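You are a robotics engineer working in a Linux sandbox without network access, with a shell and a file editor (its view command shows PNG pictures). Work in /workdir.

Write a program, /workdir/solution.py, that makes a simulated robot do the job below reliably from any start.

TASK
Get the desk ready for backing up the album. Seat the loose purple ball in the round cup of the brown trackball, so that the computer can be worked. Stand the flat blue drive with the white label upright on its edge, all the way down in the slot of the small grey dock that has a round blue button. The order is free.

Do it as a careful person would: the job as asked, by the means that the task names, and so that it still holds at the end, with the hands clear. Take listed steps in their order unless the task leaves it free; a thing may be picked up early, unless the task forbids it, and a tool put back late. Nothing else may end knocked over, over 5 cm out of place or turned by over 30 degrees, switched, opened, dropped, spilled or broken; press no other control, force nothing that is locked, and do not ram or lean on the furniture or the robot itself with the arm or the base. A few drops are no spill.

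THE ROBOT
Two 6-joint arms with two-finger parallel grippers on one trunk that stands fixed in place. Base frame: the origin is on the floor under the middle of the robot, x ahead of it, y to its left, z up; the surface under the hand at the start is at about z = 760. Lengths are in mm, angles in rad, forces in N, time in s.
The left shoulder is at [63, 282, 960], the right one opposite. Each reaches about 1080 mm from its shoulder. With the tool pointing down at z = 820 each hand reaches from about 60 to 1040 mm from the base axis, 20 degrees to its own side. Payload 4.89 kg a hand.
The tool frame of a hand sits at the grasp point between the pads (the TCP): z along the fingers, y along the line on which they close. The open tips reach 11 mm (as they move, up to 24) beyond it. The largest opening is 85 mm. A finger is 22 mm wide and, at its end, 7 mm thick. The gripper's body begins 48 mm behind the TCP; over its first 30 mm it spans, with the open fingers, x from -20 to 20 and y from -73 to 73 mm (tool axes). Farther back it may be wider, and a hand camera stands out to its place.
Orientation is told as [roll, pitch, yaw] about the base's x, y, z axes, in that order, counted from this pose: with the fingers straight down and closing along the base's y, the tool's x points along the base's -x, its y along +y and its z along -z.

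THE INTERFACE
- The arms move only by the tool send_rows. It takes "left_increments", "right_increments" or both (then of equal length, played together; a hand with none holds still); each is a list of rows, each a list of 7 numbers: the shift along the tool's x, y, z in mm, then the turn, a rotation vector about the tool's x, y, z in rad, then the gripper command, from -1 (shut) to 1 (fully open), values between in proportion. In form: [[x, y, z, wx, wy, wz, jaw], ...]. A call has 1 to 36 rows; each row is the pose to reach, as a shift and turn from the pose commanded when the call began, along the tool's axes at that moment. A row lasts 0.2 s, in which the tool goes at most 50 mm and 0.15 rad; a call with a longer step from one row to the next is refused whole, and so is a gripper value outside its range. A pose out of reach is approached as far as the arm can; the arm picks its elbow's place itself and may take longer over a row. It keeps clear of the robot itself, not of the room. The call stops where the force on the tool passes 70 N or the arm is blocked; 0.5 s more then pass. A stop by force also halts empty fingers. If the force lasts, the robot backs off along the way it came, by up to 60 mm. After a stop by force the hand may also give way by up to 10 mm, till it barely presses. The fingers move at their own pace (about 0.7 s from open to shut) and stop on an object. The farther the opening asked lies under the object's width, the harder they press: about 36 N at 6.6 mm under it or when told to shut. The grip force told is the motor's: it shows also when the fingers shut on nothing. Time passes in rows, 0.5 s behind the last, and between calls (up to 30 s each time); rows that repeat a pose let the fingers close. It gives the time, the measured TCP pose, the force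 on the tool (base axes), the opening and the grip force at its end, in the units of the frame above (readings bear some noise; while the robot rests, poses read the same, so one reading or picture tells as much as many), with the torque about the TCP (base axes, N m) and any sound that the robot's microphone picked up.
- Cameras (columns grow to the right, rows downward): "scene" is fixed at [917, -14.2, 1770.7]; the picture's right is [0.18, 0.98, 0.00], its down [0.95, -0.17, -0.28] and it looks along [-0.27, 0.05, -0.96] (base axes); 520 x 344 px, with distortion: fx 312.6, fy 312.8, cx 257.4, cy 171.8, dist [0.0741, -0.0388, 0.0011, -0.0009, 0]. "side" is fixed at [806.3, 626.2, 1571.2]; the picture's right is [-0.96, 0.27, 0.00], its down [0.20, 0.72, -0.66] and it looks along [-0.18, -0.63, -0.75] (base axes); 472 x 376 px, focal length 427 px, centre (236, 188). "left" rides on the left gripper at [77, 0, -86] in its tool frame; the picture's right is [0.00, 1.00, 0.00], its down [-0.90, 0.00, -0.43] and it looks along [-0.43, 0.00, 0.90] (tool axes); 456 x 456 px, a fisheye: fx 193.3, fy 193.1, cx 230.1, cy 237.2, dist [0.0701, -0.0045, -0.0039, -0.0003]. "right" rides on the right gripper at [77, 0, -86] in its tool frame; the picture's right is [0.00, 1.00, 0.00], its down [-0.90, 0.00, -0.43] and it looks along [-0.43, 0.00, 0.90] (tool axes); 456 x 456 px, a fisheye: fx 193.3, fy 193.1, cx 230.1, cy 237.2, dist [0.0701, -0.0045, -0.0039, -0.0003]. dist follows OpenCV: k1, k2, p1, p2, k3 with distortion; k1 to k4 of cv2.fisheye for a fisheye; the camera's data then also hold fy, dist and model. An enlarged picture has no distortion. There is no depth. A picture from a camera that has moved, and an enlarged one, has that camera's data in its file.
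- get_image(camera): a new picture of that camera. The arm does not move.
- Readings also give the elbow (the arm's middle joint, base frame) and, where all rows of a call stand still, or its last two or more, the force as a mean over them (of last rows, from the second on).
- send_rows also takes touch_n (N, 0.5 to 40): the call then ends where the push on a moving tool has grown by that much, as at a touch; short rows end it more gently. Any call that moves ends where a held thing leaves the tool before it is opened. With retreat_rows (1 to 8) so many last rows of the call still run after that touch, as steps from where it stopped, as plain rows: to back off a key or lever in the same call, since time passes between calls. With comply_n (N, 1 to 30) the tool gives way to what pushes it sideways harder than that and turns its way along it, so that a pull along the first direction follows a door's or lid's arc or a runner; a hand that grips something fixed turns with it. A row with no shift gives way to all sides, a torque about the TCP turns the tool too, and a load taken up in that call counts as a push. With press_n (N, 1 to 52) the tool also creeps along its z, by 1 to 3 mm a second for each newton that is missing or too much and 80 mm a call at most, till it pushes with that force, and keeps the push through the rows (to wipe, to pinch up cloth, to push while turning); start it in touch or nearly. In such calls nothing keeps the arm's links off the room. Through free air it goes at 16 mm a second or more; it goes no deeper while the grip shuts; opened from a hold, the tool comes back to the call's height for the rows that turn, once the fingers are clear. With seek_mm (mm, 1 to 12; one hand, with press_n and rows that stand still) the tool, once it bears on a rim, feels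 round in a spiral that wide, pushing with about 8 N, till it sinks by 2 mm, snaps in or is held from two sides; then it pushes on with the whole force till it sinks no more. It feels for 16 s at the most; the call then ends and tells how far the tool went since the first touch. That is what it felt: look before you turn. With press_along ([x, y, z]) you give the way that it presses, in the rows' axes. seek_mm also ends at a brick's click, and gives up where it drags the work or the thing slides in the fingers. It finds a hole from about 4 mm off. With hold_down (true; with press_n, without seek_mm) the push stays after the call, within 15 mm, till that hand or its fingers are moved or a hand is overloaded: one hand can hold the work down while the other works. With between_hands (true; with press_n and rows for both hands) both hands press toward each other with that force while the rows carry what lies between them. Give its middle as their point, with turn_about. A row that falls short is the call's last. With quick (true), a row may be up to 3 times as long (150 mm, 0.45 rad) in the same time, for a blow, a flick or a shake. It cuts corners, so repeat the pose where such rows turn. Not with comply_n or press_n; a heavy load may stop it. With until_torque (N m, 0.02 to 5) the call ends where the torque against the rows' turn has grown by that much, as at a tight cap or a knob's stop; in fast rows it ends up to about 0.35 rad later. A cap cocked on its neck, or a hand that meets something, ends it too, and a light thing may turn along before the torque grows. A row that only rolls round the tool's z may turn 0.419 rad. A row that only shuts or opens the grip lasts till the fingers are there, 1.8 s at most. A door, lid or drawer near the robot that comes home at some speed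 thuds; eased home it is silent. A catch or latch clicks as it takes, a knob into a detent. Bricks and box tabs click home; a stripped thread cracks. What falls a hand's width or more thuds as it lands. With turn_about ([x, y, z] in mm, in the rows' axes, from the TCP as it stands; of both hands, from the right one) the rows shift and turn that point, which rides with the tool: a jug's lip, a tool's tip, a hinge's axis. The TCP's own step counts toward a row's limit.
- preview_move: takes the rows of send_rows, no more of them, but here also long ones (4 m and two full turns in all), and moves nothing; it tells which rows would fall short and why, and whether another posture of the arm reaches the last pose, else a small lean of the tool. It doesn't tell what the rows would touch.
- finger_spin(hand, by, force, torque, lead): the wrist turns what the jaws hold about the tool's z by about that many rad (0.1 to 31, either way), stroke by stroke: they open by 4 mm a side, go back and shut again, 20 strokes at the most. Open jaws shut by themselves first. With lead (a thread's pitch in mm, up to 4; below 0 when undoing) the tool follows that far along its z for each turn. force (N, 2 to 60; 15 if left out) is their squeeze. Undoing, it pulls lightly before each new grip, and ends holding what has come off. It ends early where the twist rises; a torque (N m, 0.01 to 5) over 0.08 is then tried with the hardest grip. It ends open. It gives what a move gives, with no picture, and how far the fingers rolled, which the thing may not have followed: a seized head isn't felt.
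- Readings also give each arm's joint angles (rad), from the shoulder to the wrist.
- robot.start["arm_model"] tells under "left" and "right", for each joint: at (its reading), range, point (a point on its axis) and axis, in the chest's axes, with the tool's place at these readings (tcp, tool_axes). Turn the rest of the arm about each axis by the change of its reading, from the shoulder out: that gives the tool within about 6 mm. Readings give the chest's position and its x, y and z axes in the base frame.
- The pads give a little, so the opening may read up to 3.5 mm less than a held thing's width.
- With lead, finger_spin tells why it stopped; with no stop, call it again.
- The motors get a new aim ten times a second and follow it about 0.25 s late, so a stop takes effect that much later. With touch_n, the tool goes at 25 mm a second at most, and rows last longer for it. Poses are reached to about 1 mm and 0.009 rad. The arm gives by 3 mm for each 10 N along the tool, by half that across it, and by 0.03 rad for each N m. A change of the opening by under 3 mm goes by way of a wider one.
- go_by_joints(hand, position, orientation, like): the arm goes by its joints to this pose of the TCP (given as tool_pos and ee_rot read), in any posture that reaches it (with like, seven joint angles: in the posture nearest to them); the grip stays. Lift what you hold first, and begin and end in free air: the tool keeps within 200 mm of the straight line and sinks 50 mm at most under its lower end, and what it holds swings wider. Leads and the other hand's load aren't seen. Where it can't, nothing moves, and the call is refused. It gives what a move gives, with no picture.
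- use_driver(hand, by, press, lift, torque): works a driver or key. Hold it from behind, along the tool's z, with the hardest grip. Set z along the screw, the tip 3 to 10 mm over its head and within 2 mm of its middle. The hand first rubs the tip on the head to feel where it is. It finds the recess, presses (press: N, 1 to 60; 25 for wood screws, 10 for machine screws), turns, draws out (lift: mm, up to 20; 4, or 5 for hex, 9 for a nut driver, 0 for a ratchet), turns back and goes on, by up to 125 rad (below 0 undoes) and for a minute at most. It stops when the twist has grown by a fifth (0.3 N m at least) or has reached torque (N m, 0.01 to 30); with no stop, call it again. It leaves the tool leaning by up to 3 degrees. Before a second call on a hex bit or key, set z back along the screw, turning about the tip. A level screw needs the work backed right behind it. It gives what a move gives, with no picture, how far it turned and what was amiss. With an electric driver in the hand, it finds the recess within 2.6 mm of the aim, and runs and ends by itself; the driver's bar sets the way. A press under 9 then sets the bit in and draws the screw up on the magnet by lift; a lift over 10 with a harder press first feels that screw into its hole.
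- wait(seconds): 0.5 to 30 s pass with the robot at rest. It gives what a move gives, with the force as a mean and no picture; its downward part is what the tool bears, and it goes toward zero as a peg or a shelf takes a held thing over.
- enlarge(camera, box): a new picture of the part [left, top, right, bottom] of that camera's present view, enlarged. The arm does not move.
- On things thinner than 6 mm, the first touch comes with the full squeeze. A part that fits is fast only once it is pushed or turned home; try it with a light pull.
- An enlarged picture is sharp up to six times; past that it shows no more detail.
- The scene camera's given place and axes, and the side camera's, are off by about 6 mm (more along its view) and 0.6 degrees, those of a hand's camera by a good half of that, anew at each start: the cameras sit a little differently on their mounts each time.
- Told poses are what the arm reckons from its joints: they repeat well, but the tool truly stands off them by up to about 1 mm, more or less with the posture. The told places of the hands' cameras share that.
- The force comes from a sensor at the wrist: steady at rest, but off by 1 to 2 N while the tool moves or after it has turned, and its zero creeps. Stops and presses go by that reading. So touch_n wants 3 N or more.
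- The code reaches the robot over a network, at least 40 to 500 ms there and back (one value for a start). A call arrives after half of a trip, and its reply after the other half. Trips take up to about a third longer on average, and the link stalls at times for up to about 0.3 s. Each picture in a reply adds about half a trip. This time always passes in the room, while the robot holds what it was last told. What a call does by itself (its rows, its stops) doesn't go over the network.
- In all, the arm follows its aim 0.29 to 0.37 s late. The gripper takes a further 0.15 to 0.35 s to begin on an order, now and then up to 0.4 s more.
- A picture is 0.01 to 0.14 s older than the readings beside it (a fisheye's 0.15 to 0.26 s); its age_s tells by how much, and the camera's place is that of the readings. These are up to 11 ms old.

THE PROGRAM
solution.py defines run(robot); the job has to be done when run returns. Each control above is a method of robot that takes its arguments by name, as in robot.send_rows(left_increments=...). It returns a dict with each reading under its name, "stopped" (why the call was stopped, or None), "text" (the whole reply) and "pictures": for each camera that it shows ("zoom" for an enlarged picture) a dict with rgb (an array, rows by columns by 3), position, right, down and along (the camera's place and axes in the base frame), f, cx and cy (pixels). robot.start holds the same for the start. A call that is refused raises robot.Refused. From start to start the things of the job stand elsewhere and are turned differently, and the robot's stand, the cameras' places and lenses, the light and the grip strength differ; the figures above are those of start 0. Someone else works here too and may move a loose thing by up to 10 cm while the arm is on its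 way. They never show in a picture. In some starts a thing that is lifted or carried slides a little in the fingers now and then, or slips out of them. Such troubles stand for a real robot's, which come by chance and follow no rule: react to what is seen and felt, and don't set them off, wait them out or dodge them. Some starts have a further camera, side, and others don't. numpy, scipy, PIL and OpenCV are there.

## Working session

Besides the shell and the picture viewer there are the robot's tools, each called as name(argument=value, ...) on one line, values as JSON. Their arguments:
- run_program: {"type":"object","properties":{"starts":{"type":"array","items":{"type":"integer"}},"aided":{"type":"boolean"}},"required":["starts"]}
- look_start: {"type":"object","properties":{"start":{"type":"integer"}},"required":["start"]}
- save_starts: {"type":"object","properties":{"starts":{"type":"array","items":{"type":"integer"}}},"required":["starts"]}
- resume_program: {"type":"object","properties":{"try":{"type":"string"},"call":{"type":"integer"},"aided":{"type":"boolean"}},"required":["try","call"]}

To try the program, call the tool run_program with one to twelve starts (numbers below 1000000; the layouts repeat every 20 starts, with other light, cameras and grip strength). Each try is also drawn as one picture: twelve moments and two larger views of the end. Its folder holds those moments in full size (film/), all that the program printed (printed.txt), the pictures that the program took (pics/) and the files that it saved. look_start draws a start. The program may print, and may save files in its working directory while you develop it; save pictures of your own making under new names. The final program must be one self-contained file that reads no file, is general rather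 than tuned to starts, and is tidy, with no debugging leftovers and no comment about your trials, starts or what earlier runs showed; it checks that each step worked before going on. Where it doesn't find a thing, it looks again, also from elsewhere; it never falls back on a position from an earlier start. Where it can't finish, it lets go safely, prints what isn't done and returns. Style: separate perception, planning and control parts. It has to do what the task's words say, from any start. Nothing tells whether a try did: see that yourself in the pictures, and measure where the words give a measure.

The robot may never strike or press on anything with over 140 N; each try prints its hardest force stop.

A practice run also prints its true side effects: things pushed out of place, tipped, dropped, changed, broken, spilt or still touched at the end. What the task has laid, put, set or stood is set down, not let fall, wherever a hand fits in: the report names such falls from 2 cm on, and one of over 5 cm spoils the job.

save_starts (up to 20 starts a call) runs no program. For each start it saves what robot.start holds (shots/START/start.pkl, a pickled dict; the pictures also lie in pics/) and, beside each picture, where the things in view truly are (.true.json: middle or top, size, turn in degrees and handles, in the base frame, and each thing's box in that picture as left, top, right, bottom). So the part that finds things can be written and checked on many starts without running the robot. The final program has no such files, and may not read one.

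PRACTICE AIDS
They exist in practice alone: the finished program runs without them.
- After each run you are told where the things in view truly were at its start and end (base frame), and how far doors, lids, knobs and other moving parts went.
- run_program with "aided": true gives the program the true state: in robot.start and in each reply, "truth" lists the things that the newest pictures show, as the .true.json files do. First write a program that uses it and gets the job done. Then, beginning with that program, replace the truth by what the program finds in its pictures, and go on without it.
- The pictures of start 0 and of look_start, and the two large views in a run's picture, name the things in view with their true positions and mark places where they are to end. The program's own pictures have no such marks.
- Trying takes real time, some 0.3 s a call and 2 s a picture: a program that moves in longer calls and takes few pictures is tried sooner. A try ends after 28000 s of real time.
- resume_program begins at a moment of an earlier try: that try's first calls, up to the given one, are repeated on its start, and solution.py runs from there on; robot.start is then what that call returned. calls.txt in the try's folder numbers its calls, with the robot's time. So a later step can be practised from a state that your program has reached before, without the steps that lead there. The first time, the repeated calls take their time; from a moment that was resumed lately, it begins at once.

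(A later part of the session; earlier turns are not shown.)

```bash
cd /workdir && cat src/d_control.py src/e_job.py
```

```text
# ======================================================================================
# Control
# ======================================================================================

class Setback(Exception):
    """A step didn't go as planned."""


# What a hand holds: its width, the balls that bound it, and the tool's pose when it was taken.
Hold = namedtuple("Hold", "width load taken_at")


class Hand:
    """Moves one arm and its gripper, and takes pictures with the camera on it."""

    ROW_SHIFT, ROW_TURN, MOST_ROWS = 42.0, 0.125, 34

    def __init__(self, robot, side):
        self.robot, self.side, self.arm = robot, side, Arm(robot.start, side)
        self.read(robot.start)
        self.lens = robot.start["pictures"][side]
        self.mount = self.pose.inverse() @ camera_pose(self.lens)
        self.mount_error = np.zeros(6)
        self.opening = WIDEST
        self.hold = None

    def read(self, reply):
        axes = Rotation.from_euler("xyz", reply[f"{self.side}_ee_rot"]).as_matrix() @ TOOL_DOWN
        self.pose = Pose(reply[f"{self.side}_tool_pos"], axes)
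        self.gap = reply[f"{self.side}_finger_gap"]

    def play(self, poses, **options):
        """Goes through the poses in one call; tells why it stopped early, if it did."""
        jaw = 2 * self.opening / WIDEST - 1
        rows = [[*self.pose.step_to(pose).tolist(), jaw] for pose in poses]
        reply = self.robot.send_rows(**{f"{self.side}_increments": rows}, **options)
        self.read(reply)
        note("play", self, reply, poses, options)
        return reply["stopped"]

    def follow(self, legs):
        """Goes along each path in turn, easing in and out."""
        for leg in legs:
            fine = samples(leg, 24)
            shift, turn = 24 * np.max([a.gap_to(b) for a, b in zip(fine, fine[1:])], 0)
            rows = 1.5 * max(shift / self.ROW_SHIFT, turn / self.ROW_TURN) + 2
            calls = int(np.ceil(rows / self.MOST_ROWS))
            t = np.r_[np.linspace(0, 1, int(np.ceil(rows / calls)) + 1)[1:], 1]
            for call in range(calls):
                poses = [leg((call + eased) / calls) for eased in t * t * (3 - 2 * t)]
                stopped = self.play(poses)
                self.check_hold()
                shift, turn = self.pose.gap_to(poses[-1])
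                if stopped or shift > 12 or turn > 0.06:
                    raise Setback(f"the {self.side} hand didn't get there ({stopped})")

    def move(self, goal):
        self.follow([self.arm.line(self.pose, goal)])

    def move_exactly(self, goal):
        for _ in range(3):
            shift, turn = self.pose.gap_to(goal)
            if shift < 0.5 and turn < 0.006:
                return
            self.move(goal)

    def lower(self, depth, force=4.0):
        """Goes down by that much at most, till it meets that force; tells whether it did."""
        steps = np.linspace(0, depth, min(int(depth / 4) + 2, self.MOST_ROWS))[1:]
        stopped = self.play([self.pose.shifted(-UP * step) for step in steps], touch_n=force)
        self.check_hold()
        return bool(stopped)

    def set_fingers(self, opening):
        self.opening = opening
        self.play([self.pose])

    def grasp(self, width, load):
        self.set_fingers(0.0)
        if not width - 4.5 < self.gap < width + 2.5:
            gap = self.gap
            self.set_fingers(WIDEST)
            raise Setback(f"the fingers shut to {gap:.0f} mm instead of {width:.0f} mm")
        self.hold = Hold(width, load, self.pose)

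    def release(self, opening=WIDEST):
        self.hold = None
        self.set_fingers(opening)

    def check_hold(self):
        if self.hold and self.gap < self.hold.width - 6:
            self.hold = None
            raise Setback(f"what the {self.side} hand held has slipped out")

    def look(self, point=None, radius=None):
        """The hand camera's whole view, or an enlarged one of what lies round a point."""
        if point is not None:
            local = (self.pose @ self.mount).inverse()(point)
            middle = to_pixels(self.lens, local)
            half = min(self.lens["f"] * radius / np.linalg.norm(local), 150)
            if np.isfinite(middle).all():
                middle = np.clip(middle, half, np.array(self.lens["rgb"].shape[1::-1]) - half - 1)
                box = [int(side) for side in np.r_[middle - half, middle + half]]
                reply = self.robot.enlarge(camera=self.side, box=box)
                note("picture", reply)
                return View(reply["pictures"]["zoom"], self.mount_error)
        return View(self.robot.get_image(camera=self.side)["pictures"][self.side], self.mount_error)


# ======================================================================================
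# The job
# ======================================================================================

FOOTPRINT = {"drive": Box(-68, 68, -53, 53), "ball": Disc(0, 0, 55),
             "dock": DOCK_TOP, "cup": Disc(0, 0, 55)}


class Workplace:
    """Both hands, and what they have found out about the desk."""

    def __init__(self, robot):
        self.robot = robot
        self.hands = {side: Hand(robot, side) for side in ("left", "right")}
        self.desk = DeskMap()
        self.fixtures = {}
        self.scene_errors = []
        self.blocked = []

    def go(self, hand, goal):
        """Takes one hand to a pose, once the other is out of its way."""
        for other in self.hands.values():
            if other is not hand:
                self.rest(other)
        load = hand.hold.load if hand.hold else NO_LOAD
        legs = goal and plan_route(hand.arm, self.desk, hand.pose, goal, load)
        if not legs:
            raise Setback(f"the {hand.side} hand has no way to get there")
        hand.follow(legs)

    def rest(self, hand):
        goal = plan_rest(hand.arm)
        if hand.pose.gap_to(goal)[0] > 15:
            if hand.pose.p[2] < DESK_Z + 170:
                hand.move(plan_rise(hand.arm, hand.pose, DESK_Z + 180))
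            hand.move(goal)

    def fixed_view(self, camera):
        for hand in self.hands.values():
            self.rest(hand)
        picture = self.robot.get_image(camera=camera)["pictures"][camera]
        shift = np.mean(self.scene_errors, 0) if camera == "scene" and self.scene_errors else 0 * UP
        return View(picture, np.r_[shift @ camera_pose(picture).R, 0, 0, 0])

    def overviews(self):
        """Views of the desk: from the fixed cameras first, then from the hands held high."""
        view = self.fixed_view("scene")
        self.desk = DeskMap(view)
        for name, pose in self.fixtures.items():
            self.desk.add(pose, FOOTPRINT[name])
        for pose in self.blocked:
            self.desk.add(pose, CASE)
        yield "scene", view
        if "side" in self.robot.start["pictures"]:
            yield "side", self.fixed_view("side")
        for x, y in ((850, 230), (580, 300), (850, -130), (600, -60)):
            hand = self.hands["left" if y > 0 else "right"]
            self.go(hand, plan_view(hand.arm, np.array([x, y, DESK_Z]), distance=220))
            yield hand.side, hand.look()

    def find(self, model, side):
        """Searches the desk for a thing, and makes sure of it from close by."""
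        hand = self.hands[side]
        for camera, view in self.overviews():
            plane = Pose((*DeskMap.MIDDLE.p[:2], DESK_Z + model.rest))
            for score, guess in detect(view, model, plane, DeskMap.HALF, 3, count=3):
                note("candidate", model.name, camera, score, guess)
                pose = self.inspect(hand, model, guess) if score > 0.45 else None
                if pose is None:
                    continue
                if model in (DRIVE, BALL):
                    self.desk.erase(guess, FOOTPRINT[model.name])
                elif camera == "scene":
                    self.scene_errors.append(view.camera.p - view.told.p + (pose.p - guess.p) * (1, 1, 0))
                return pose
        raise Setback(f"the {model.name} is nowhere to be seen")

    def inspect(self, hand, model, guess):
        """The pose of a thing at or near a guess, seen from close by; None if it isn't there."""
        for _ in range(2):
            tool = plan_view(hand.arm, guess.p, distance=130 if model is DRIVE else 110)
            if tool is None:
                return None
            self.go(hand, tool)
            pose = locate(hand.look(guess.p, model.radius + 45), model, guess, 45)
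            if pose is not None:
                return pose
            score, guess = detect(hand.look(), model, guess, 170, 2.5)[0]
            note("wide", model.name, score, guess)
            if score < 0.55:
                break
        return None

    def measure_fixture(self, model, side):
        """Finds the cup or the dock; views of it from three sides also calibrate the camera."""
        hand, guess = self.hands[side], self.find(model, side)
        views, seen_at = [], []
        for spin in (0.0, 1.8, -1.8):
            middle = guess([15 if model is DOCK else 0, 0, 0])
            tool = plan_view(hand.arm, middle, spin)
            if tool is not None:
                self.go(hand, tool)
                view = hand.look(middle, 90)
                pose = locate(view, model, guess, 25, 0.15, (5, 5, 5, 0, 0, 0.05))
                if pose is not None:
                    views.append(view)
                    seen_at.append(pose)
        if len(views) < 2:
            raise Setback(f"the {model.name} can't be made out well enough")
        play = (5, 5, 0.4, 0, 0, 0.05 if model.period else 0)
        guess = Pose((*np.mean([pose.p for pose in seen_at], 0)[:2], DESK_Z + model.rest), seen_at[0].R)
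        fit = fit_edges(views, model, guess, play, hand.mount_error, seen_at)
        note("fixture", model.name, fit.support, fit.pose, fit.mount_error)
        if fit.support < 0.5:
            raise Setback(f"the views of the {model.name} disagree")
        hand.mount_error = fit.mount_error
        self.fixtures[model.name] = fit.pose

    def fixture(self, model):
        if model.name not in self.fixtures:
            self.measure_fixture(model, "left" if model is CUP else "right")
        return self.fixtures[model.name]

    def look_again(self, hand, model, pose):
        """Where a loose thing is now, looking first from where the hand is."""
        found = locate(hand.look(pose.p, model.radius + 35), model, pose, 30, 0.4)
        found = found or self.inspect(hand, model, pose)
        if found is None:
            raise Setback(f"the {model.name} is no longer there")
        return found


class BallTask:
    """Seats the ball in the cup."""

    name = "the ball is not seated in the trackball's cup"

    def __init__(self, place):
        self.place, self.hand = place, place.hands["left"]

    @property
    def seat(self):
        return self.place.fixture(CUP).p + UP * (CUP_FLOOR + BALL_RADIUS - CUP_RIM)

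    def is_done(self):
        if "cup" not in self.place.fixtures:
            return False
        self.place.go(self.hand, plan_view(self.hand.arm, self.seat))
        return ball_is_seated(self.hand.look(self.seat, 70), self.seat)

    def attempt(self):
        self.place.fixture(CUP)
        self.pick(self.place.find(BALL, "left"))
        self.put()

    def pick(self, ball):
        place, hand = self.place, self.hand
        for _ in range(6):
            tool = plan_ball_hold(hand.arm, place.desk, ball.p)
            place.go(hand, tool and tool.shifted(UP * BALL_HOVER))
            ball, before = place.look_again(hand, BALL, ball), ball
            if level_distance(ball.p, before.p) < 4:
                break
        else:
            raise Setback("the ball doesn't lie still")
        tool = tool.shifted(ball.p - before.p)
        hand.move_exactly(tool.shifted(UP * 48))
        if hand.lower(48):
            raise Setback("something is in the fingers' way to the ball")
        hand.grasp(2 * BALL_RADIUS, np.array([[*BALL_IN_HAND, BALL_RADIUS]]))

    def put(self):
        place, hand = self.place, self.hand
        tool = plan_ball_hold(hand.arm, place.desk, self.seat)
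        clear = CUP_RIM - CUP_FLOOR + 14
        hand.move(hand.pose.shifted(UP * 20))
        place.go(hand, tool and tool.shifted(UP * clear))
        view = hand.look(hand.pose(BALL_IN_HAND) - UP * 15, 75)
        if not still_there(view, CUP, place.fixture(CUP), 0.3):
            del place.fixtures["cup"]
            raise Setback("the cup is no longer there")
        held = locate_held_ball(view, hand.pose, BALL_IN_HAND)
        tool = Pose(self.seat - tool.R @ held, tool.R)
        hand.move_exactly(tool.shifted(UP * clear))
        hand.lower(clear + 3)
        note("ball down", hand.pose(held) - self.seat)
        if hand.pose(held)[2] > self.seat[2] + 15:
            raise Setback("the ball doesn't go down into the cup")
        hand.release(2 * BALL_RADIUS + 14)
        hand.move(hand.pose.shifted(UP * 60))
        hand.release()


class DriveTask:
    """Stands the drive in the dock, first laying it down elsewhere if its hold needs that."""

    name = "the drive is not standing in the dock's slot"

    def __init__(self, place):
        self.place, self.hand = place, place.hands["right"]
        self.spurned = []

    def is_done(self):
        if "dock" not in self.place.fixtures:
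            return False
        seat = upright_in(self.place.fixture(DOCK), 0)
        self.place.go(self.hand, plan_dock_view(seat))
        return drive_is_seated(self.hand.look(seat.p, 85), seat)

    def attempt(self):
        place = self.place
        dock = place.fixture(DOCK)
        drive = place.find(DRIVE, "right")
        arms = {side: hand.arm for side, hand in place.hands.items()}
        for _ in range(8):
            pinch, transfer = plan_next_move(arms, place.desk, drive, dock, self.spurned)
            note("plan", drive, pinch, transfer)
            if pinch is None:
                raise Setback("the drive lies where no hand can take it")
            hand = place.hands[pinch.side]
            place.go(hand, pinch.tool(drive).shifted(UP * DRIVE_HOVER))
            drive, before = place.look_again(hand, DRIVE, drive), drive
            shift, turn = drive.gap_to(before)
            if shift > 6 or turn > 0.05:
                continue
            grip = self.pick(hand, pinch, drive)
            if transfer is None:
                return self.insert(grip)
            self.lay_down(hand, transfer, drive, grip)
            drive = place.look_again(hand, DRIVE, transfer.target)
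        raise Setback("the drive couldn't be brought into a hold fit for docking")

    def pick(self, hand, pinch, drive):
        """Pinches the drive with the fingertips just off the desk; gives its pose in the hand."""
        tool = pinch.tool(drive)
        advance = pinch.tip_drop(DRIVE_WIDTH) - pinch.tip_drop(WIDEST) + 1
        hand.move_exactly(tool.shifted(UP * 45))
        touched = hand.lower(45 + advance + 3)
        early = hand.pose.p[2] - (tool.p[2] - advance) if touched else 0.0
        note("desk touch", early)
        if early > 4.5:
            self.spurned.append(pinch)
            raise Setback("something is in the fingers' way to the drive")
        hand.move_exactly(tool.shifted(UP * np.clip(early, -1.5, 2)))
        grip = hand.pose.inverse() @ drive
        hand.grasp(DRIVE_WIDTH, moved_balls(grip, DRIVE_BALLS))
        self.spurned = []
        return self.look_at_grip(hand, grip)

    @staticmethod
    def look_at_grip(hand, grip):
        grip = locate_held_drive(hand.look((hand.pose @ grip).p, 95), hand.pose, grip)
        if grip is None:
            raise Setback("the drive can't be made out in the fingers")
        return grip

    def lay_down(self, hand, transfer, drive, grip):
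        path = swivel(transfer.pinch, drive, transfer.target, transfer.by, transfer.lift)
        hand.follow([hand.arm.line(hand.pose, path(0)), path])
        hand.lower(transfer.lift + 15)
        note("laid", lowest_corner(hand.pose @ grip) - DESK_Z)
        if (lowest_corner(hand.pose @ grip) > DESK_Z + 5
                and lowest_corner(hand.pose @ self.look_at_grip(hand, grip)) > DESK_Z + 5):
            self.place.blocked.append(transfer.target)
            raise Setback("something lies where the drive was to be laid")
        hand.release()
        hand.move(hand.pose.shifted(UP * DRIVE_HOVER))

    def insert(self, grip):
        place, hand = self.place, self.hand
        dock = place.fixture(DOCK)
        hand.move(hand.pose.shifted(UP * 20))
        place.go(hand, upright_in(dock, SLOT_DEPTH + 25) @ grip.inverse())
        for offset in ((0, 0), (0, 0), (2, 0), (-2, 0), (0, 2), (0, -2)):
            aim = dock.nudged([*offset, 0, 0, 0, 0])
            grip = self.line_up(aim, grip)
            hand.lower(SLOT_DEPTH + 12 + 4)
            height = (hand.pose @ grip).p[2] - upright_in(dock, 0).p[2]
            note("inserted", height)
            if height < SLOT_DEPTH - 8:
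                hand.lower(max(height, 0) + 6, force=10)
                height = (hand.pose @ grip).p[2] - upright_in(dock, 0).p[2]
                note("pushed", height)
            if height < 3:
                hand.move(hand.pose.shifted(UP * 2))
                hand.release()
                hand.move(hand.pose.nudged([0, 0, -70, 0, 0, 0]))
                return
            hand.move(hand.pose.shifted(UP * (SLOT_DEPTH + 15 - height)))
        raise Setback("the drive doesn't go into the slot")

    def line_up(self, dock, grip):
        """Holds the drive upright just over the slot; gives its pose in the hand as last seen."""
        hand = self.hand
        for again in range(4):
            view = hand.look((hand.pose @ grip).p - UP * 20, 105)
            grip, before = locate_held_drive(view, hand.pose, grip), grip
            if grip is None or not can_dock(hand.arm, dock, grip):
                raise Setback("the drive has shifted too far in the fingers")
            if not still_there(view, DOCK, self.place.fixture(DOCK), 0.3):
                del self.place.fixtures["dock"]
                raise Setback("the dock is no longer there")
            hand.move_exactly(upright_in(dock, SLOT_DEPTH + 12) @ grip.inverse())
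            shift, turn = grip.gap_to(before)
            if shift < 1.5 and turn < 0.03:
                break
        return grip


def recover(place):
    """After a setback: sets down what a hand still holds where it took it, and lifts the hands."""
    for hand in place.hands.values():
        if hand.hold:
            hand.set_fingers(0.0)
            try:
                hand.check_hold()
                hand.move(hand.pose.shifted(UP * 40))
                place.go(hand, hand.hold.taken_at.shifted(UP * 60))
                hand.lower(64)
            except Setback as setback:
                print(f"Setback: {setback}.")
        hand.release()
        if hand.pose.p[2] < DESK_Z + 100:
            hand.move(plan_rise(hand.arm, hand.pose, DESK_Z + 110))


def carry_out(place, task):
    """Works at a task till it is seen to be done, or has failed too often."""
    for _ in range(6):
        for step in (task.attempt, task.is_done):
            try:
                if step():
                    return True
            except (Setback, place.robot.Refused) as setback:
                print(f"Setback: {setback}.")
                recover(place)
    return False


def run(robot):
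    place = Workplace(robot)
    undone = [task.name for task in (BallTask(place), DriveTask(place)) if not carry_out(place, task)]
    for hand in place.hands.values():
        place.rest(hand)
    print("Not done: " + "; ".join(undone) if undone else "Done: the ball and the drive are seated.")
```

```bash
cd /workdir && cat dev/notes.py dev/brief.sh dev/load.py dev/t_plan.py dev/lib1.py dev/e4.py dev/tile.py; ls runs; ls runs/007_start8 runs/007_start8/film; cat shots/0/*scene*.true.json 2>/dev/null | head -60; ls shots/0
```

```text
# ---- development log ----
import time as _time
np.set_printoptions(precision=2, suppress=True, linewidth=220)
_T = {'t': 0}
_print = print
def _log(*a):
    with open('log.txt', 'a') as f: _print(*a, file=f)
def print(*a):
    _log(*a); _print(f"{_T['t']:.0f}", *a)
def _fmt(a):
    if isinstance(a, Pose):
        return f"<{a.p.round(1)} yaw {np.degrees(a.yaw):.1f}>"
    if isinstance(a, Transfer):
        return f"T(room {a.room:.0f} to {_fmt(a.target)} by {np.degrees(a.by):.0f} lift {a.lift})"
    if isinstance(a, Pinch):
        return f"P({a.side} {np.degrees(a.lean):.0f} c{a.camera})"
    if isinstance(a, (float, np.floating)):
        return f"{a:.2f}"
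    return str(a)
def note(tag, *a):
    if tag == 'play':
        h, r, poses, opt = a; _T['t'] = r['time']
        extra = [l for l in r['text'].split('\n') if not l.startswith(('left', 'right', 'chest', 'time', 'stopped in row', 'hardest'))]
        s, t = h.pose.gap_to(poses[-1])
        _log(f"   . {r['time']:.1f} {h.side[0]} n{len(poses)} {opt or ''} {h.pose.p.round(1)} err {s:.1f} {t:.3f} gap {h.gap} f {r[h.side+'_wrist_force']}", (r['stopped'] or '')[:110], extra or '')
    elif tag == 'picture':
        if 'truth' in a[0]:
            _log('   = truth', [(t['name'][-5:], t['centre'], t['yaw'], t.get('tilt')) for t in a[0]['truth'] if t['name'] in ('backup drive', 'trackball ball')])
    else:
        _log(f"{_T['t']:.0f}", tag, *map(_fmt, a))
#!/bin/sh
# usage: brief.sh runprefix [pattern]
for d in /workdir/runs/$1*; do echo "== $d"; grep -E "${2:-Setback|Done|Not done|Traceback|Error| plan |leant|held|inserted|pushed|seated|still there|fixture|desk touch|laid|ball down}" $(ls $d/log.txt 2>/dev/null || echo $d/printed.txt) | cut -c1-210; done
import glob,pickle,json,time,sys
exec(''.join(open(f).read() for f in sorted(glob.glob('/workdir/src/[a-e]_*.py'))))
np.set_printoptions(precision=2,suppress=True,linewidth=200)
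def true_poses(things):
    T={t['name']:t for t in things}; o={}
    if 'backup drive' in T: t=T['backup drive']; o['drive']=Pose.level(*t['centre'][:2],764.75,np.radians(t['yaw']-90))
    if 'drive dock bay' in T: o['dock']=Pose.level(*T['drive dock bay']['top'][:2],806,np.pi)
    if 'trackball cup' in T: o['cup']=Pose.level(*T['trackball cup']['top'][:2],791)
    if 'trackball ball' in T: o['ball']=Pose.level(*T['trackball ball']['centre'][:2],787.5)
    return o
def dyaw(a,b): return np.degrees((a.yaw-b.yaw+np.pi)%(2*np.pi)-np.pi)
def loadpic(f):
    p=json.load(open(f[:-4]+'.json'))
    for k in('position','right','down','along'): p[k]=np.array(p[k])
    p['rgb']=cv2.imread(f)[:,:,::-1].copy(); return p
def note(*a): pass
exec(open('/workdir/dev/load.py').read())
alld={s:true_poses([t for g in glob.glob(f'shots/{s}/pics/*.true.json') for t in json.load(open(g))['things']]) for s in range(20)}
done=set()
for f in sorted(glob.glob('runs/004_*/data.pkl')):
    d=pickle.load(open(f,'rb')); T=true_poses(d['start']['truth']); v=View(d['scene'])
    sh=(T['dock'].p-detect(v,DOCK,T['dock'],50,3)[0][1].p)*(1,1,0); v=View(d['scene'],np.r_[sh@v.told.R,0,0,0])
    seen={m.name:detect(v,m,T[m.name],50,3)[0][1] for m in(DRIVE,BALL)}
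    desk=DeskMap(v)
    for n in seen: desk.erase(seen[n],FOOTPRINT[n])
    for n in('dock','cup'): desk.add(T[n],FOOTPRINT[n])
    arms={s:Arm(d['start'],s) for s in('left','right')}
    for s in range(20):
        if s in done or not np.allclose(alld[s]['dock'].p,T['dock'].p): continue
        done.add(s)
        drive=alld[s]['drive']; line=f'   {s} {drive.p[:2]} {np.degrees(drive.yaw):.0f}:'; t0=time.time()
        for k in range(3):
            p,t=plan_next_move(arms,desk,drive,T['dock'],[])
            if p is None: line+=' NONE'; break
            if t is None: line+=f' direct {np.degrees(p.lean):.0f} room {p.room(arms["right"],desk,drive):.0f}'; break
            line+=f' [{t.pinch.side} {np.degrees(t.pinch.lean):.0f} c{t.pinch.camera} room {t.room:.0f} by {np.degrees(t.by):.0f} lift {t.lift} to {t.target.p[:2]} {np.degrees(t.target.yaw):.0f}]'; drive=t.target
        print(line,f'{time.time()-t0:.1f}s')
import numpy as np, cv2, pickle, time
from scipy.spatial.transform import Rotation as Rot
np.set_printoptions(precision=3,suppress=True,linewidth=200)
UP=np.array([0.,0.,1.]); R0=np.diag([-1.,1.,-1.])
def rpy(r,p,y): return Rot.from_euler('xyz',[r,p,y]).as_matrix()@R0
def turn(axis,a): return Rot.from_rotvec(np.asarray(axis,float)*a).as_matrix()
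class Arm:
    def __init__(s,robot,side):
        s.robot,s.side=robot,side; s.take(robot.start); s.jaw=1. if s.gap>80 else -1.
        s.sg=1 if side=='right' else -1; s.base=np.array([60,-420*s.sg,960.]); s.off=134*s.sg
    def take(s,r):
        s.last=r; g=lambda k:r[s.side+'_'+k]
        s.p=np.array(g('tool_pos')); s.R=rpy(*g('ee_rot')); s.gap=g('finger_gap'); s.f=np.array(g('wrist_force')); s.q=np.array(g('joint angles')); s.ff=g('finger_force'); s.tq=np.array(g('ft_torque'))
    def ang(s,p,R):
        W=p-242*R[:,2]; d=W-s.base; r2=d[0]**2+d[1]**2-s.off**2
        psi=np.arctan2(d[1],d[0])-np.arctan2(s.off,np.sqrt(r2)); M=turn(UP,-psi)@R@R0
        return np.array([psi,np.arctan2(M[0,2],M[2,2]),-np.arcsin(M[1,2]),np.arctan2(M[1,0],M[1,1])])
    def ori(s,a): return turn(UP,a[0])@Rot.from_euler('YXZ',a[1:]).as_matrix()@R0
    def play(s,poses,hold=0,**kw):
        while poses:
            part,poses=poses[:36-hold],poses[36-hold:]
            rows=[[*map(float,s.R.T@(p-s.p)),*map(float,Rot.from_matrix(s.R.T@R).as_rotvec()),float(s.jaw)] for p,R in part]
            rows+=[rows[-1]]*hold
            r=s.robot.send_rows(**{s.side+'_increments':rows},**kw); s.take(r)
            if r['stopped']: print('STOP',r['stopped']); break
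        return r
    def move(s,p=None,R=None,jaw=None,step=35,turn=0.1,hold=0,**kw):
        p=s.p if p is None else np.array(p,float); R=s.R if R is None else R
        if jaw is not None: s.jaw=jaw
        a,b=s.ang(s.p,s.R),s.ang(p,R)
        n=int(max(1,np.ceil(np.linalg.norm(p-s.p)/step),np.ceil(np.linalg.norm(b-a)/turn)))
        s.goal=p,R
        return s.play([(s.p+(p-s.p)*k/n,s.ori(a+(b-a)*k/n)) for k in range(1,n+1)],hold,**kw)
    def grip(s,jaw):
        s.jaw=jaw; r=s.robot.send_rows(**{s.side+'_increments':[[0,0,0,0,0,0,jaw]]}); s.take(r); return r
    def rep(s,tag=''):
        p,R=s.goal
        print(tag,s.side,'t',s.last['time'],'p',s.p,'err',np.round(s.p-p,1),np.round(Rot.from_matrix(s.R@R.T).as_rotvec(),4),'f',s.f,'tq',s.tq,'gap',s.gap,s.ff,'q7',s.q[6], [l for l in s.last['text'].split('\n') if not l.startswith(('left','right','chest','time'))])
def truth(robot,name,r=None):
    for t in (r or robot.start)['truth']:
        if t['name']==name: return t
def save(name,o): pickle.dump(o,open(name+'.pkl','wb'))
def project(pic,P):
    d=np.atleast_2d(P)-pic['position']; x,y,z=d@pic['right'],d@pic['down'],d@pic['along']
    if pic.get('model')=='fisheye':
        r=np.hypot(x,y)+1e-9; t=np.arctan2(r,z); k=pic['dist']; td=t*(1+k[0]*t**2+k[1]*t**4+k[2]*t**6+k[3]*t**8)
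        a,b=x/r*td,y/r*td
    else:
        a,b=x/z,y/z
        if 'dist' in pic:
            k=pic['dist']; r2=a*a+b*b; c=1+k[0]*r2+k[1]*r2**2+k[4]*r2**3
            a,b=a*c+2*k[2]*a*b+k[3]*(r2+2*a*a),b*c+k[2]*(r2+2*b*b)+2*k[3]*a*b
    return np.stack([pic['cx']+pic['f']*a,pic['cy']+pic.get('fy',pic['f'])*b],-1)
def zoom(robot,cam,P,half,pic=None):
    r=robot.get_image(camera=cam); pic=r['pictures'][cam]
    u,v=project(pic,P)[0]; h,w=pic['rgb'].shape[:2]; u=np.clip(u,half,w-half); v=np.clip(v,half,h-half)
    return robot.enlarge(camera=cam,box=[int(u-half),int(v-half),int(u+half),int(v+half)])
def toolR(u,a,sign=1):
    z=np.sin(a)*u-np.cos(a)*UP; x=sign*(np.cos(a)*u+np.sin(a)*UP)
    return np.stack([x,np.cross(z,x),z],1)
def run(robot):
    R=Arm(robot,'right') if 'right_tool_pos' in robot.start else None
    R.jaw=-1
    def st(tag):
        r=robot.enlarge(camera='right',box=[140,130,320,400]); t=truth(robot,'backup drive',r)
        print(tag,R.p,R.gap,R.ff,R.f,t['centre'],t['tilt'],t['foot_top_z'])
    st('start')
    for k in range(8):
        R.move(R.p+[0,0,15],step=8); st(k)
import sys,cv2,numpy as np
out=sys.argv[1]; n=int(sys.argv[2]); S=int(sys.argv[3]); ims=[]
for f in sys.argv[4:]:
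    im=cv2.imread(f); h,w=im.shape[:2]; k=S/max(h,w); im=cv2.resize(im,None,fx=k,fy=k,interpolation=cv2.INTER_CUBIC if k>1 else cv2.INTER_AREA)
    c=np.zeros((S,S,3),np.uint8); c[:min(S,im.shape[0]),:min(S,im.shape[1])]=im[:S,:S]; cv2.putText(c,'/'.join(f.split('/')[1:2]+f.split('/')[-1:]),(4,16),0,0.5,(0,255,255),1); ims.append(c)
while len(ims)%n: ims.append(np.zeros_like(ims[0]))
cv2.imwrite(out,np.vstack([np.hstack(ims[i:i+n]) for i in range(0,len(ims),n)]))
002_start0
003_start19
004_start20
004_start21
004_start22
004_start23
004_start24
004_start25
004_start26
004_start27
004_start28
004_start29
005_start19
006_start0
006_start1
006_start19
006_start2
007_start10
007_start3
007_start4
007_start5
007_start6
007_start7
007_start8
007_start9
008_start4
009_start4
runs/007_start8:
calls.txt
film
film.png
log.txt
pics
printed.txt
solution.py

runs/007_start8/film:
00_0s.png
01_31s.png
02_54s.png
03_86s.png
04_132s.png
05_169s.png
06_231s.png
07_295s.png
08_400s.png
09_534s.png
10_595s.png
11_685s.png
pics
start.pkl
```

```bash
cd /workdir && cat runs/007_start8/log.txt | cut -c1-220 | tail -70
```

```text
   . 588.6 r n26  [ 751.4 -210.4  906.9] err 1.0 0.006 gap 85.1 f [-0.3, 6.1, 0.8]  
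   = truth [(' ball', [803.0, 255.0, 795.0], -22.0, 1), ('drive', [1010.0, -46.0, 765.0], 143.0, 180)]
589 drive seated 0.25 0.30 [  5.3  -19.02  -0.56  -0.02   0.04  -0.04]
   . 590.7 r n5  [ 751.5 -210.5  940.4] err 0.4 0.000 gap 85.1 f [-1.2, 5.9, 0.0]  
   . 595.1 r n18  [ 400.  -280.4 1060. ] err 0.4 0.003 gap 85.1 f [-0.8, 4.3, 0.8]  
595 candidate drive scene 0.62 <[ 561.  -397.   764.8] yaw 90.0>
595 candidate drive scene 0.62 <[1053.  -394.   764.8] yaw 90.0>
595 candidate drive scene 0.61 <[ 486.  -397.   764.8] yaw 90.0>
595 candidate drive side 0.60 <[813.  473.  764.8] yaw 90.0>
595 candidate drive side 0.60 <[393.  -25.  764.8] yaw 0.0>
   . 603.0 r n15  [414.3 -10.6 901.3] err 1.5 0.006 gap 85.1 f [-1.2, 3.5, -0.2]  
   = truth [(' ball', [803.0, 255.0, 795.0], -22.0, 1), ('drive', [1010.0, -46.0, 765.0], 143.0, 180)]
603 fit drive 0.46 0.49 <[374.3  12.7 779.2] yaw 0.1> 6.34
603 fit drive 0.49 0.41 <[369.8  -3.  806.3] yaw 7.5> 34.78
603 fit drive 0.48 0.38 <[373.8   1.7 786.6] yaw 3.8> 19.29
603 fit drive 0.48 0.52 <[374.1   3.3 779.7] yaw -0.0> 10.12
603 fit drive 0.48 0.32 <[374.7  -3.4 784.1] yaw -2.2> 30.55
603 fit drive 0.47 0.36 <[360.8   4.2 821.8] yaw -0.5> 1.78
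603 wide drive 0.51 <[378.   57.5 764.8] yaw 0.0>
603 candidate drive side 0.58 <[ 486.  -349.   764.8] yaw 90.0>
   . 608.0 r n5  [413.9 -10.4 940.2] err 0.5 0.000 gap 85.1 f [-1.1, 3.4, -0.2]  
   . 611.8 r n15  [ 400.8 -280.  1059.2] err 1.1 0.006 gap 85.1 f [-0.7, 4.6, -0.5]  
   . 616.9 l n21  [861.7 228.2 984.7] err 1.1 0.004 gap 85.1 f [0.3, -3.6, 1.0]  
617 candidate drive left 0.63 <[861.  467.  764.8] yaw 90.0>
617 candidate drive left 0.60 <[864.  365.  764.8] yaw -90.0>
   . 623.7 l n21  [ 400.6  322.4 1060.4] err 2.5 0.009 gap 85.1 f [0.7, -3.3, 0.7]  
   . 630.6 r n31  [794.  315.4 867.7] err 3.5 0.006 gap 85.1 f [-0.7, 4.5, 0.2]  
   = truth [(' ball', [803.0, 255.0, 795.0], -22.0, 1), ('drive', [1010.0, -46.0, 765.0], 143.0, 180)]
631 fit drive 0.56 0.49 <[865.1 365.5 764.6] yaw -89.1> 2.07
631 fit drive 0.54 0.39 <[838.6 353.1 772.6] yaw -94.7> 14.20
631 fit drive 0.53 0.48 <[841.3 353.5 776.4] yaw -89.2> 2.14
631 fit drive 0.51 0.19 <[850.  356.2 772.5] yaw -87.8> 6.98
631 fit drive 0.49 0.48 <[837.7 350.9 776. ] yaw -92.4> 6.86
631 fit drive 0.47 0.27 <[804.4 340.7 795.6] yaw -90.0> 0.28
631 wide drive 0.60 <[829.  462.5 764.8] yaw 90.0>
631 candidate drive left 0.56 <[1212.  -337.   764.8] yaw 40.0>
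   . 636.2 r n6  [794.1 315.5 939.7] err 0.3 0.000 gap 85.1 f [-1.5, 4.4, 0.1]  
   . 643.0 r n30  [ 400.6 -280.3 1060. ] err 0.7 0.004 gap 85.1 f [-0.5, 4.9, 0.6]  
   . 646.0 l n11  [591.1 300.3 983.8] err 0.7 0.009 gap 85.1 f [0.3, -3.3, 0.9]  
646 candidate drive left 0.62 <[810.  362.  764.8] yaw -90.0>
   . 651.8 l n11  [ 400.3  320.9 1059.5] err 1.1 0.004 gap 85.1 f [0.5, -3.4, 0.7]  
   . 658.6 r n30  [761.6 321.8 879. ] err 1.5 0.005 gap 85.1 f [-1.1, 4.6, -0.1]  
   = truth [(' ball', [803.0, 255.0, 795.0], -22.0, 1), ('drive', [1010.0, -46.0, 765.0], 143.0, 180)]
659 fit drive 0.57 0.54 <[804.3 362.3 767.5] yaw -87.3> 2.82
659 fit drive 0.55 0.54 <[799.1 354.7 776.8] yaw -90.3> 3.53
659 fit drive 0.54 0.37 <[803.4 350.8 776.6] yaw -92.7> 12.12
659 fit drive 0.53 0.32 <[801.5 360.7 773. ] yaw -87.6> 8.65
659 fit drive 0.53 0.54 <[800.2 356.2 775. ] yaw -89.7> 2.60
659 fit drive 0.53 0.37 <[805.3 350.3 775.4] yaw -94.8> 15.32
659 wide drive 0.63 <[807.5 362.  764.8] yaw -90.0>
   . 664.0 r n4  [759.4 322.3 880.4] err 0.6 0.004 gap 85.1 f [-0.8, 4.5, 0.2]  
   = truth [(' ball', [803.0, 255.0, 795.0], -22.0, 1), ('drive', [1010.0, -46.0, 765.0], 143.0, 180)]
664 fit drive 0.58 0.47 <[806.7 363.1 765.7] yaw -88.7> 1.32
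664 fit drive 0.55 0.54 <[799.1 355.2 776.5] yaw -90.2> 3.40
664 fit drive 0.54 0.36 <[803.3 350.6 776.9] yaw -93.3> 13.02
664 fit drive 0.54 0.54 <[799.8 356.2 775.3] yaw -89.8> 2.78
664 fit drive 0.54 0.32 <[802.  361.2 772.5] yaw -87.8> 8.21
664 fit drive 0.53 0.36 <[804.2 351.1 775.9] yaw -93.5> 13.42
664 wide drive 0.63 <[807.5 362.  764.8] yaw -90.0>
664 candidate drive left 0.60 <[390.  308.  764.8] yaw 0.0>
   . 670.8 r n17  [544.4 334.5 890.9] err 140.8 0.239 gap 85.1 f [-1.1, 3.6, -0.1]  
Setback: the right hand didn't get there (None).
   . 671.8 l n1  [ 400.4  320.9 1059.5] err 0.1 0.000 gap 85.1 f [0.3, -3.0, 1.2]  
   . 672.8 r n1  [544.6 334.3 891. ] err 0.3 0.002 gap 85.1 f [-0.9, 4.1, 0.1]  
   . 678.8 r n26  [ 752.8 -209.3  907.5] err 1.3 0.007 gap 85.1 f [-0.3, 5.6, 0.1]  
   = truth [(' ball', [803.0, 255.0, 795.0], -22.0, 1), ('drive', [1010.0, -46.0, 765.0], 143.0, 180)]
679 drive seated 0.20 0.24 [  6.45 -20.05  -1.08  -0.02   0.07  -0.04]
   . 680.9 r n5  [ 752.8 -209.2  940.5] err 0.5 0.000 gap 85.1 f [-0.2, 5.7, 0.5]  
   . 685.3 r n18  [ 400.5 -280.4 1060.2] err 0.7 0.002 gap 85.1 f [-0.2, 4.2, -0.1]  
Not done: the drive is not standing in the dock's slot
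```

View /workdir/runs/007_start8/film.png

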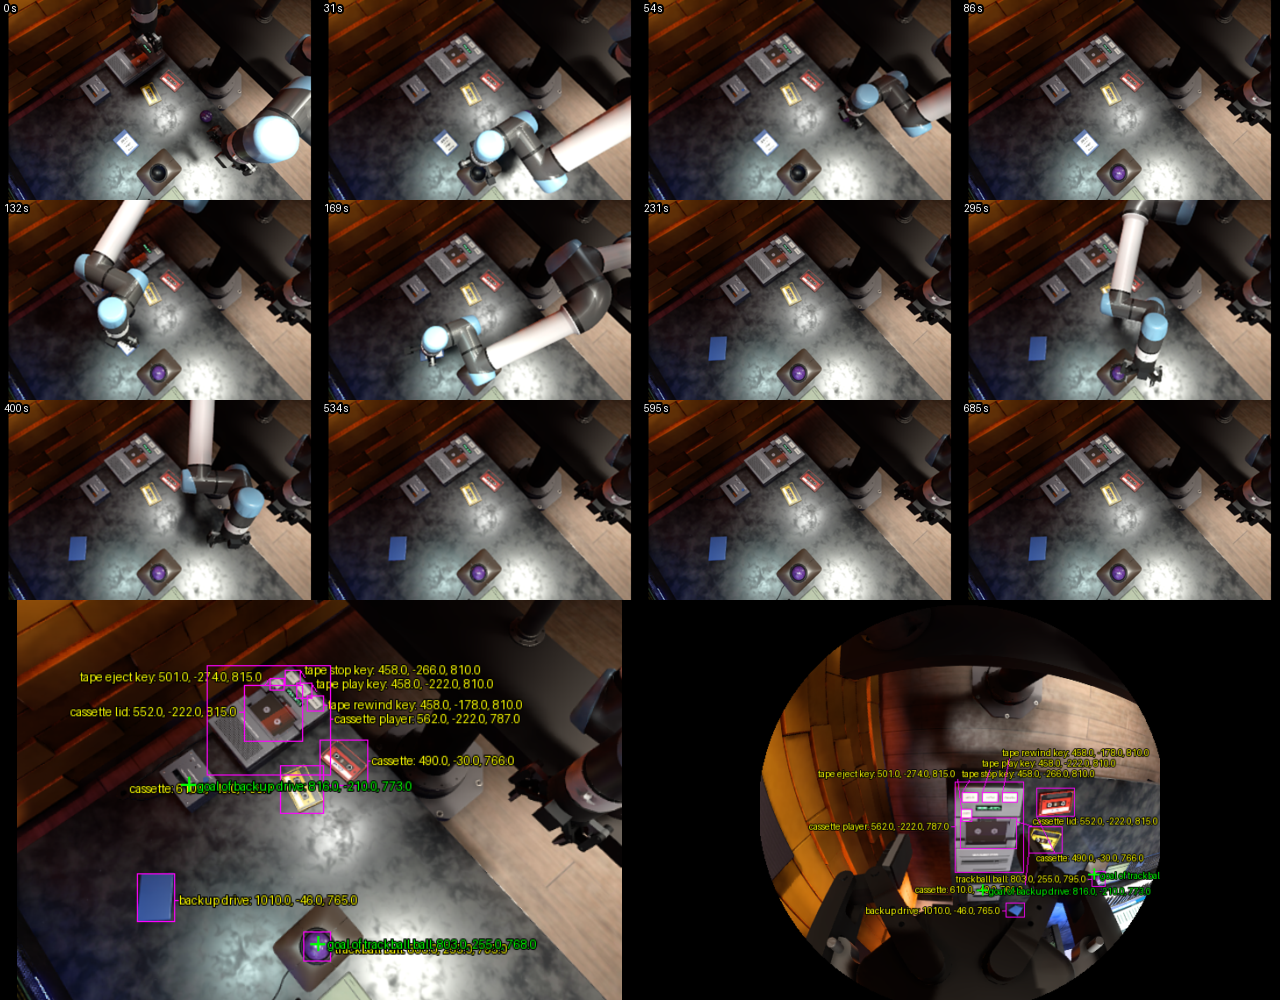

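```bash
cd /workdir && grep -n "Setback" runs/007_start8/log.txt | head; awk 'NR>=60 && NR<=135' runs/007_start8/log.txt | cut -c1-200
```

```text
119:Setback: what the right hand held has slipped out.
183:Setback: the right hand didn't get there (None).
247:Setback: the right hand didn't get there (None).
311:Setback: the right hand didn't get there (None).
375:Setback: the right hand didn't get there (None).
439:Setback: the right hand didn't get there (None).
   = truth [(' ball', [803.0, 255.0, 795.0], -22.0, 1), ('drive', [835.0, 67.0, 765.0], 5.0, 0)]
103 locate dock 0.62 0.97 <[ 813.9 -207.1  796.6] yaw -180.0>
   . 109.2 r n24  [ 780.7 -209.9  895.7] err 0.4 0.003 gap 85.1 f [0.1, -0.3, 0.4]  
   . 114.8 r n24  [ 784.7 -253.7  895.5] err 0.4 0.001 gap 85.1 f [-0.7, 2.8, 1.2]  
   = truth [(' ball', [803.0, 255.0, 795.0], -22.0, 1), ('drive', [835.0, 67.0, 765.0], 5.0, 0)]
115 locate dock 0.51 0.96 <[ 819.2 -213.8  797.1] yaw -179.9>
115 fixture dock 0.97 <[ 815.9 -210.   805.9] yaw -179.9> [-1.66 -0.43 -9.83 -0.   -0.   -0.  ]
   . 118.5 r n5  [ 784.6 -253.7  940.4] err 0.4 0.000 gap 85.1 f [-0.1, 2.8, 0.4]  
   . 124.1 r n24  [ 400.  -280.  1060.3] err 0.3 0.003 gap 85.1 f [0.2, -0.4, 1.2]  
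124 candidate drive scene 0.78 <[837.   68.  764.8] yaw -80.0>
   . 132.0 r n24  [836.6  69.1 896.5] err 1.2 0.008 gap 85.1 f [-0.3, -1.7, 0.9]  
   = truth [(' ball', [803.0, 255.0, 795.0], -22.0, 1), ('drive', [835.0, 67.0, 765.0], 5.0, 0)]
132 fit drive 0.86 1.00 <[835.1  66.5 765.1] yaw -85.3> 0.39
132 plan <[835.2  66.5 764.8] yaw -85.3> P(left 15 c1) T(room 12 to <[900.   60.  764.8] yaw -28.2> by 57 lift 20)
   . 135.9 r n5  [836.8  69.3 939.7] err 0.4 0.000 gap 85.1 f [0.0, -0.7, -0.3]  
   . 141.5 r n24  [ 399.  -279.3 1059.4] err 1.4 0.005 gap 85.1 f [0.3, -0.3, 0.8]  
   . 147.1 l n24  [834.3  59.1 843.9] err 2.0 0.005 gap 85.1 f [-0.6, 2.3, -1.2]  
   = truth [(' ball', [803.0, 255.0, 795.0], -22.0, 1), ('drive', [835.0, 67.0, 765.0], 5.0, 0)]
147 fit drive 0.71 1.00 <[835.1  67.3 766.5] yaw -85.6> 0.64
   . 149.2 l n4  [836.1  61.4 824.7] err 0.5 0.004 gap 85.1 f [-0.4, 2.6, -1.4]  
   . 150.8 l n4  [835.   61.  825.1] err 0.7 0.006 gap 85.1 f [-0.6, 2.6, -1.2]  
   . 152.3 l n4  [835.7  62.  824.6] err 0.7 0.004 gap 85.1 f [-1.3, 2.6, -1.2]  
   . 156.0 l n14 {'touch_n': 4.0} [836.   61.4 774.2] err 4.0 0.001 gap 85.1 f [0.4, 0.0, 1.3] stopped in row 14 (left hand): the force on the tool changed by as much as was asked; the commanded pose 
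156 desk touch 0.71
   . 157.6 l n4  [836.   61.6 780.6] err 0.5 0.004 gap 85.1 f [-0.2, -0.2, -0.1]  
   . 159.2 l n4  [835.6  60.8 780.5] err 0.5 0.007 gap 85.1 f [0.4, 0.0, 0.1]  
   . 160.7 l n4  [835.1  61.9 780.5] err 0.8 0.003 gap 85.1 f [0.8, 0.0, -0.2]  
   . 163.0 l n1  [835.1  61.9 780.8] err 0.3 0.000 gap 70.0 f [0.5, 0.1, -0.2]  
   = truth [(' ball', [803.0, 255.0, 795.0], -22.0, 1), ('drive', [835.0, 67.0, 765.0], 4.0, 0)]
163 fit drive 0.63 1.00 <[834.8  66.8 767. ] yaw -85.7> 0.44
163 held [ 0.84 -0.36  1.98  0.01 -0.   -0.  ]
   . 164.9 l n4  [835.6  61.6 799.6] err 0.4 0.003 gap 70.0 f [0.0, 0.1, -1.3]  
   . 168.7 l n15  [905.5  56.5 799.7] err 0.5 0.005 gap 70.0 f [0.3, 0.4, -0.7]  
   . 170.8 l n9 {'touch_n': 4.0} [905.6  56.4 780.7] err 16.0 0.002 gap 70.0 f [0.4, 0.5, 0.1] stopped in row 7 (left hand): the force on the tool changed by as much as was asked; the commanded pose n
171 laid 1.71
   . 172.2 l n1  [905.6  56.4 780.7] err 0.0 0.000 gap 85.1 f [0.1, 0.8, 0.2]  
   . 174.2 l n6  [905.7  56.5 845.8] err 0.2 0.000 gap 85.1 f [0.3, 0.2, -0.4]  
   = truth [(' ball', [803.0, 255.0, 795.0], -22.0, 1), ('drive', [901.0, 59.0, 765.0], 61.0, 0)]
174 fit drive 0.83 0.88 <[900.7  59.5 766.4] yaw -28.9> 0.60
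174 plan <[900.5  59.6 764.8] yaw -28.9> P(right 45 c1) None
   . 176.8 l n7  [905.7  56.5 940.1] err 0.1 0.000 gap 85.1 f [-0.2, 0.5, -0.5]  
   . 184.6 l n35  [ 399.1  319.4 1058.8] err 1.6 0.007 gap 85.1 f [0.8, -3.4, 0.0]  
   . 189.4 r n20  [ 631.9 -121.8  952.8] err 0.5 0.003 gap 85.1 f [-0.4, -3.8, 0.0]  
   . 194.2 r n20  [870.4  75.9 844.2] err 1.3 0.005 gap 85.1 f [0.4, -5.1, -0.2]  
   = truth [(' ball', [803.0, 255.0, 795.0], -22.0, 1), ('drive', [901.0, 59.0, 765.0], 61.0, 0)]
194 fit drive 0.87 1.00 <[901.4  59.4 764.8] yaw -28.8> 1.03
   . 196.2 r n4  [871.8  75.9 825.6] err 0.2 0.002 gap 85.1 f [0.6, -4.4, 0.0]  
   . 199.8 r n14 {'touch_n': 4.0} [872.2  76.  774.9] err 2.2 0.002 gap 85.1 f [0.1, -0.7, 3.2]  
200 desk touch 0.00
   . 201.4 r n4  [871.4  75.8 778.1] err 2.4 0.002 gap 85.1 f [-0.1, -0.9, -0.5]  
   . 203.0 r n4  [871.5  75.9 781.1] err 0.7 0.002 gap 85.1 f [-0.2, -0.9, -0.2]  
   . 204.6 r n4  [871.7  75.6 780.1] err 0.4 0.006 gap 85.1 f [-0.3, -0.4, -1.0]  
   . 206.6 r n1  [871.7  75.7 780.2] err 0.1 0.002 gap 70.0 f [-0.4, -0.3, -0.4]  
   = truth [(' ball', [803.0, 255.0, 795.0], -22.0, 1), ('drive', [902.0, 59.0, 765.0], 61.0, 0)]
207 fit drive 0.86 1.00 <[901.7  59.8 764.8] yaw -28.8> 0.73
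207 held [ 0.09  0.41 -0.04 -0.   -0.01  0.  ]
   . 208.6 r n4  [871.3  75.7 800.1] err 0.4 0.002 gap 70.0 f [0.7, -0.7, -1.7]  
   . 211.0 r n8  [871.6  75.9 919.9] err 0.4 0.000 gap 70.0 f [0.2, -0.3, -1.9]  
   . 216.5 r n20  [827.7 -65.4 920.1] err 0.2 0.007 gap 0.0 f [0.0, 2.1, -0.3] stopped in row 20 (right hand): the held thing left the tool; the commanded pose is now the measured one 
Setback: what the right hand held has slipped out.
   . 217.5 l n1  [ 399.2  319.4 1058.7] err 0.1 0.000 gap 85.1 f [0.1, -2.8, 1.0]  
   . 219.5 r n1  [827.8 -65.4 920.2] err 0.1 0.000 gap 85.1 f [0.0, 1.8, -0.3]  
   . 224.3 r n20  [ 752.1 -209.6  906.1] err 0.7 0.004 gap 85.1 f [0.1, 5.8, 0.1]  
   = truth [(' ball', [803.0, 255.0, 795.0], -22.0, 1), ('drive', [1010.0, -46.0, 765.0], 143.0, 180)]
224 drive seated 0.25 0.24 [  4.04 -20.01   0.01  -0.     0.04  -0.1 ]
   . 226.4 r n5  [ 752.3 -209.7  940.4] err 0.5 0.000 gap 85.1 f [-0.5, 5.8, -0.1]  
   . 230.8 r n18  [ 399.5 -278.7 1059.8] err 1.4 0.003 gap 85.1 f [-0.4, 3.9, 0.9]  
231 candidate drive scene 0.61 <[1056.  -394.   764.8] yaw 90.0>
231 candidate drive scene 0.61 <[ 564.  -397.   764.8] yaw 90.0>
231 candidate drive scene 0.61 <[ 489.  -397.   764.8] yaw 90.0>
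231 candidate drive side 0.60 <[813.  473.  764.8] yaw 90.0>
231 candidate drive side 0.60 <[393.  -25.  764.8] yaw 0.0>
   . 238.9 r n15  [414.9 -11.  900.2] err 1.4 0.006 gap 85.1 f [-0.9, 2.9, -0.4]  
   = truth [(' ball', [803.0, 255.0, 795.0], -22.0, 1), ('drive', [1010.0, -46.0, 765.0], 143.0, 180)]
239 fit drive 0.46 0.28 <[378.2  12.4 767.4] yaw -1.6> 5.65
239 fit drive 0.49 0.41 <[370.2  -1.6 804.7] yaw 7.5> 34.49
```

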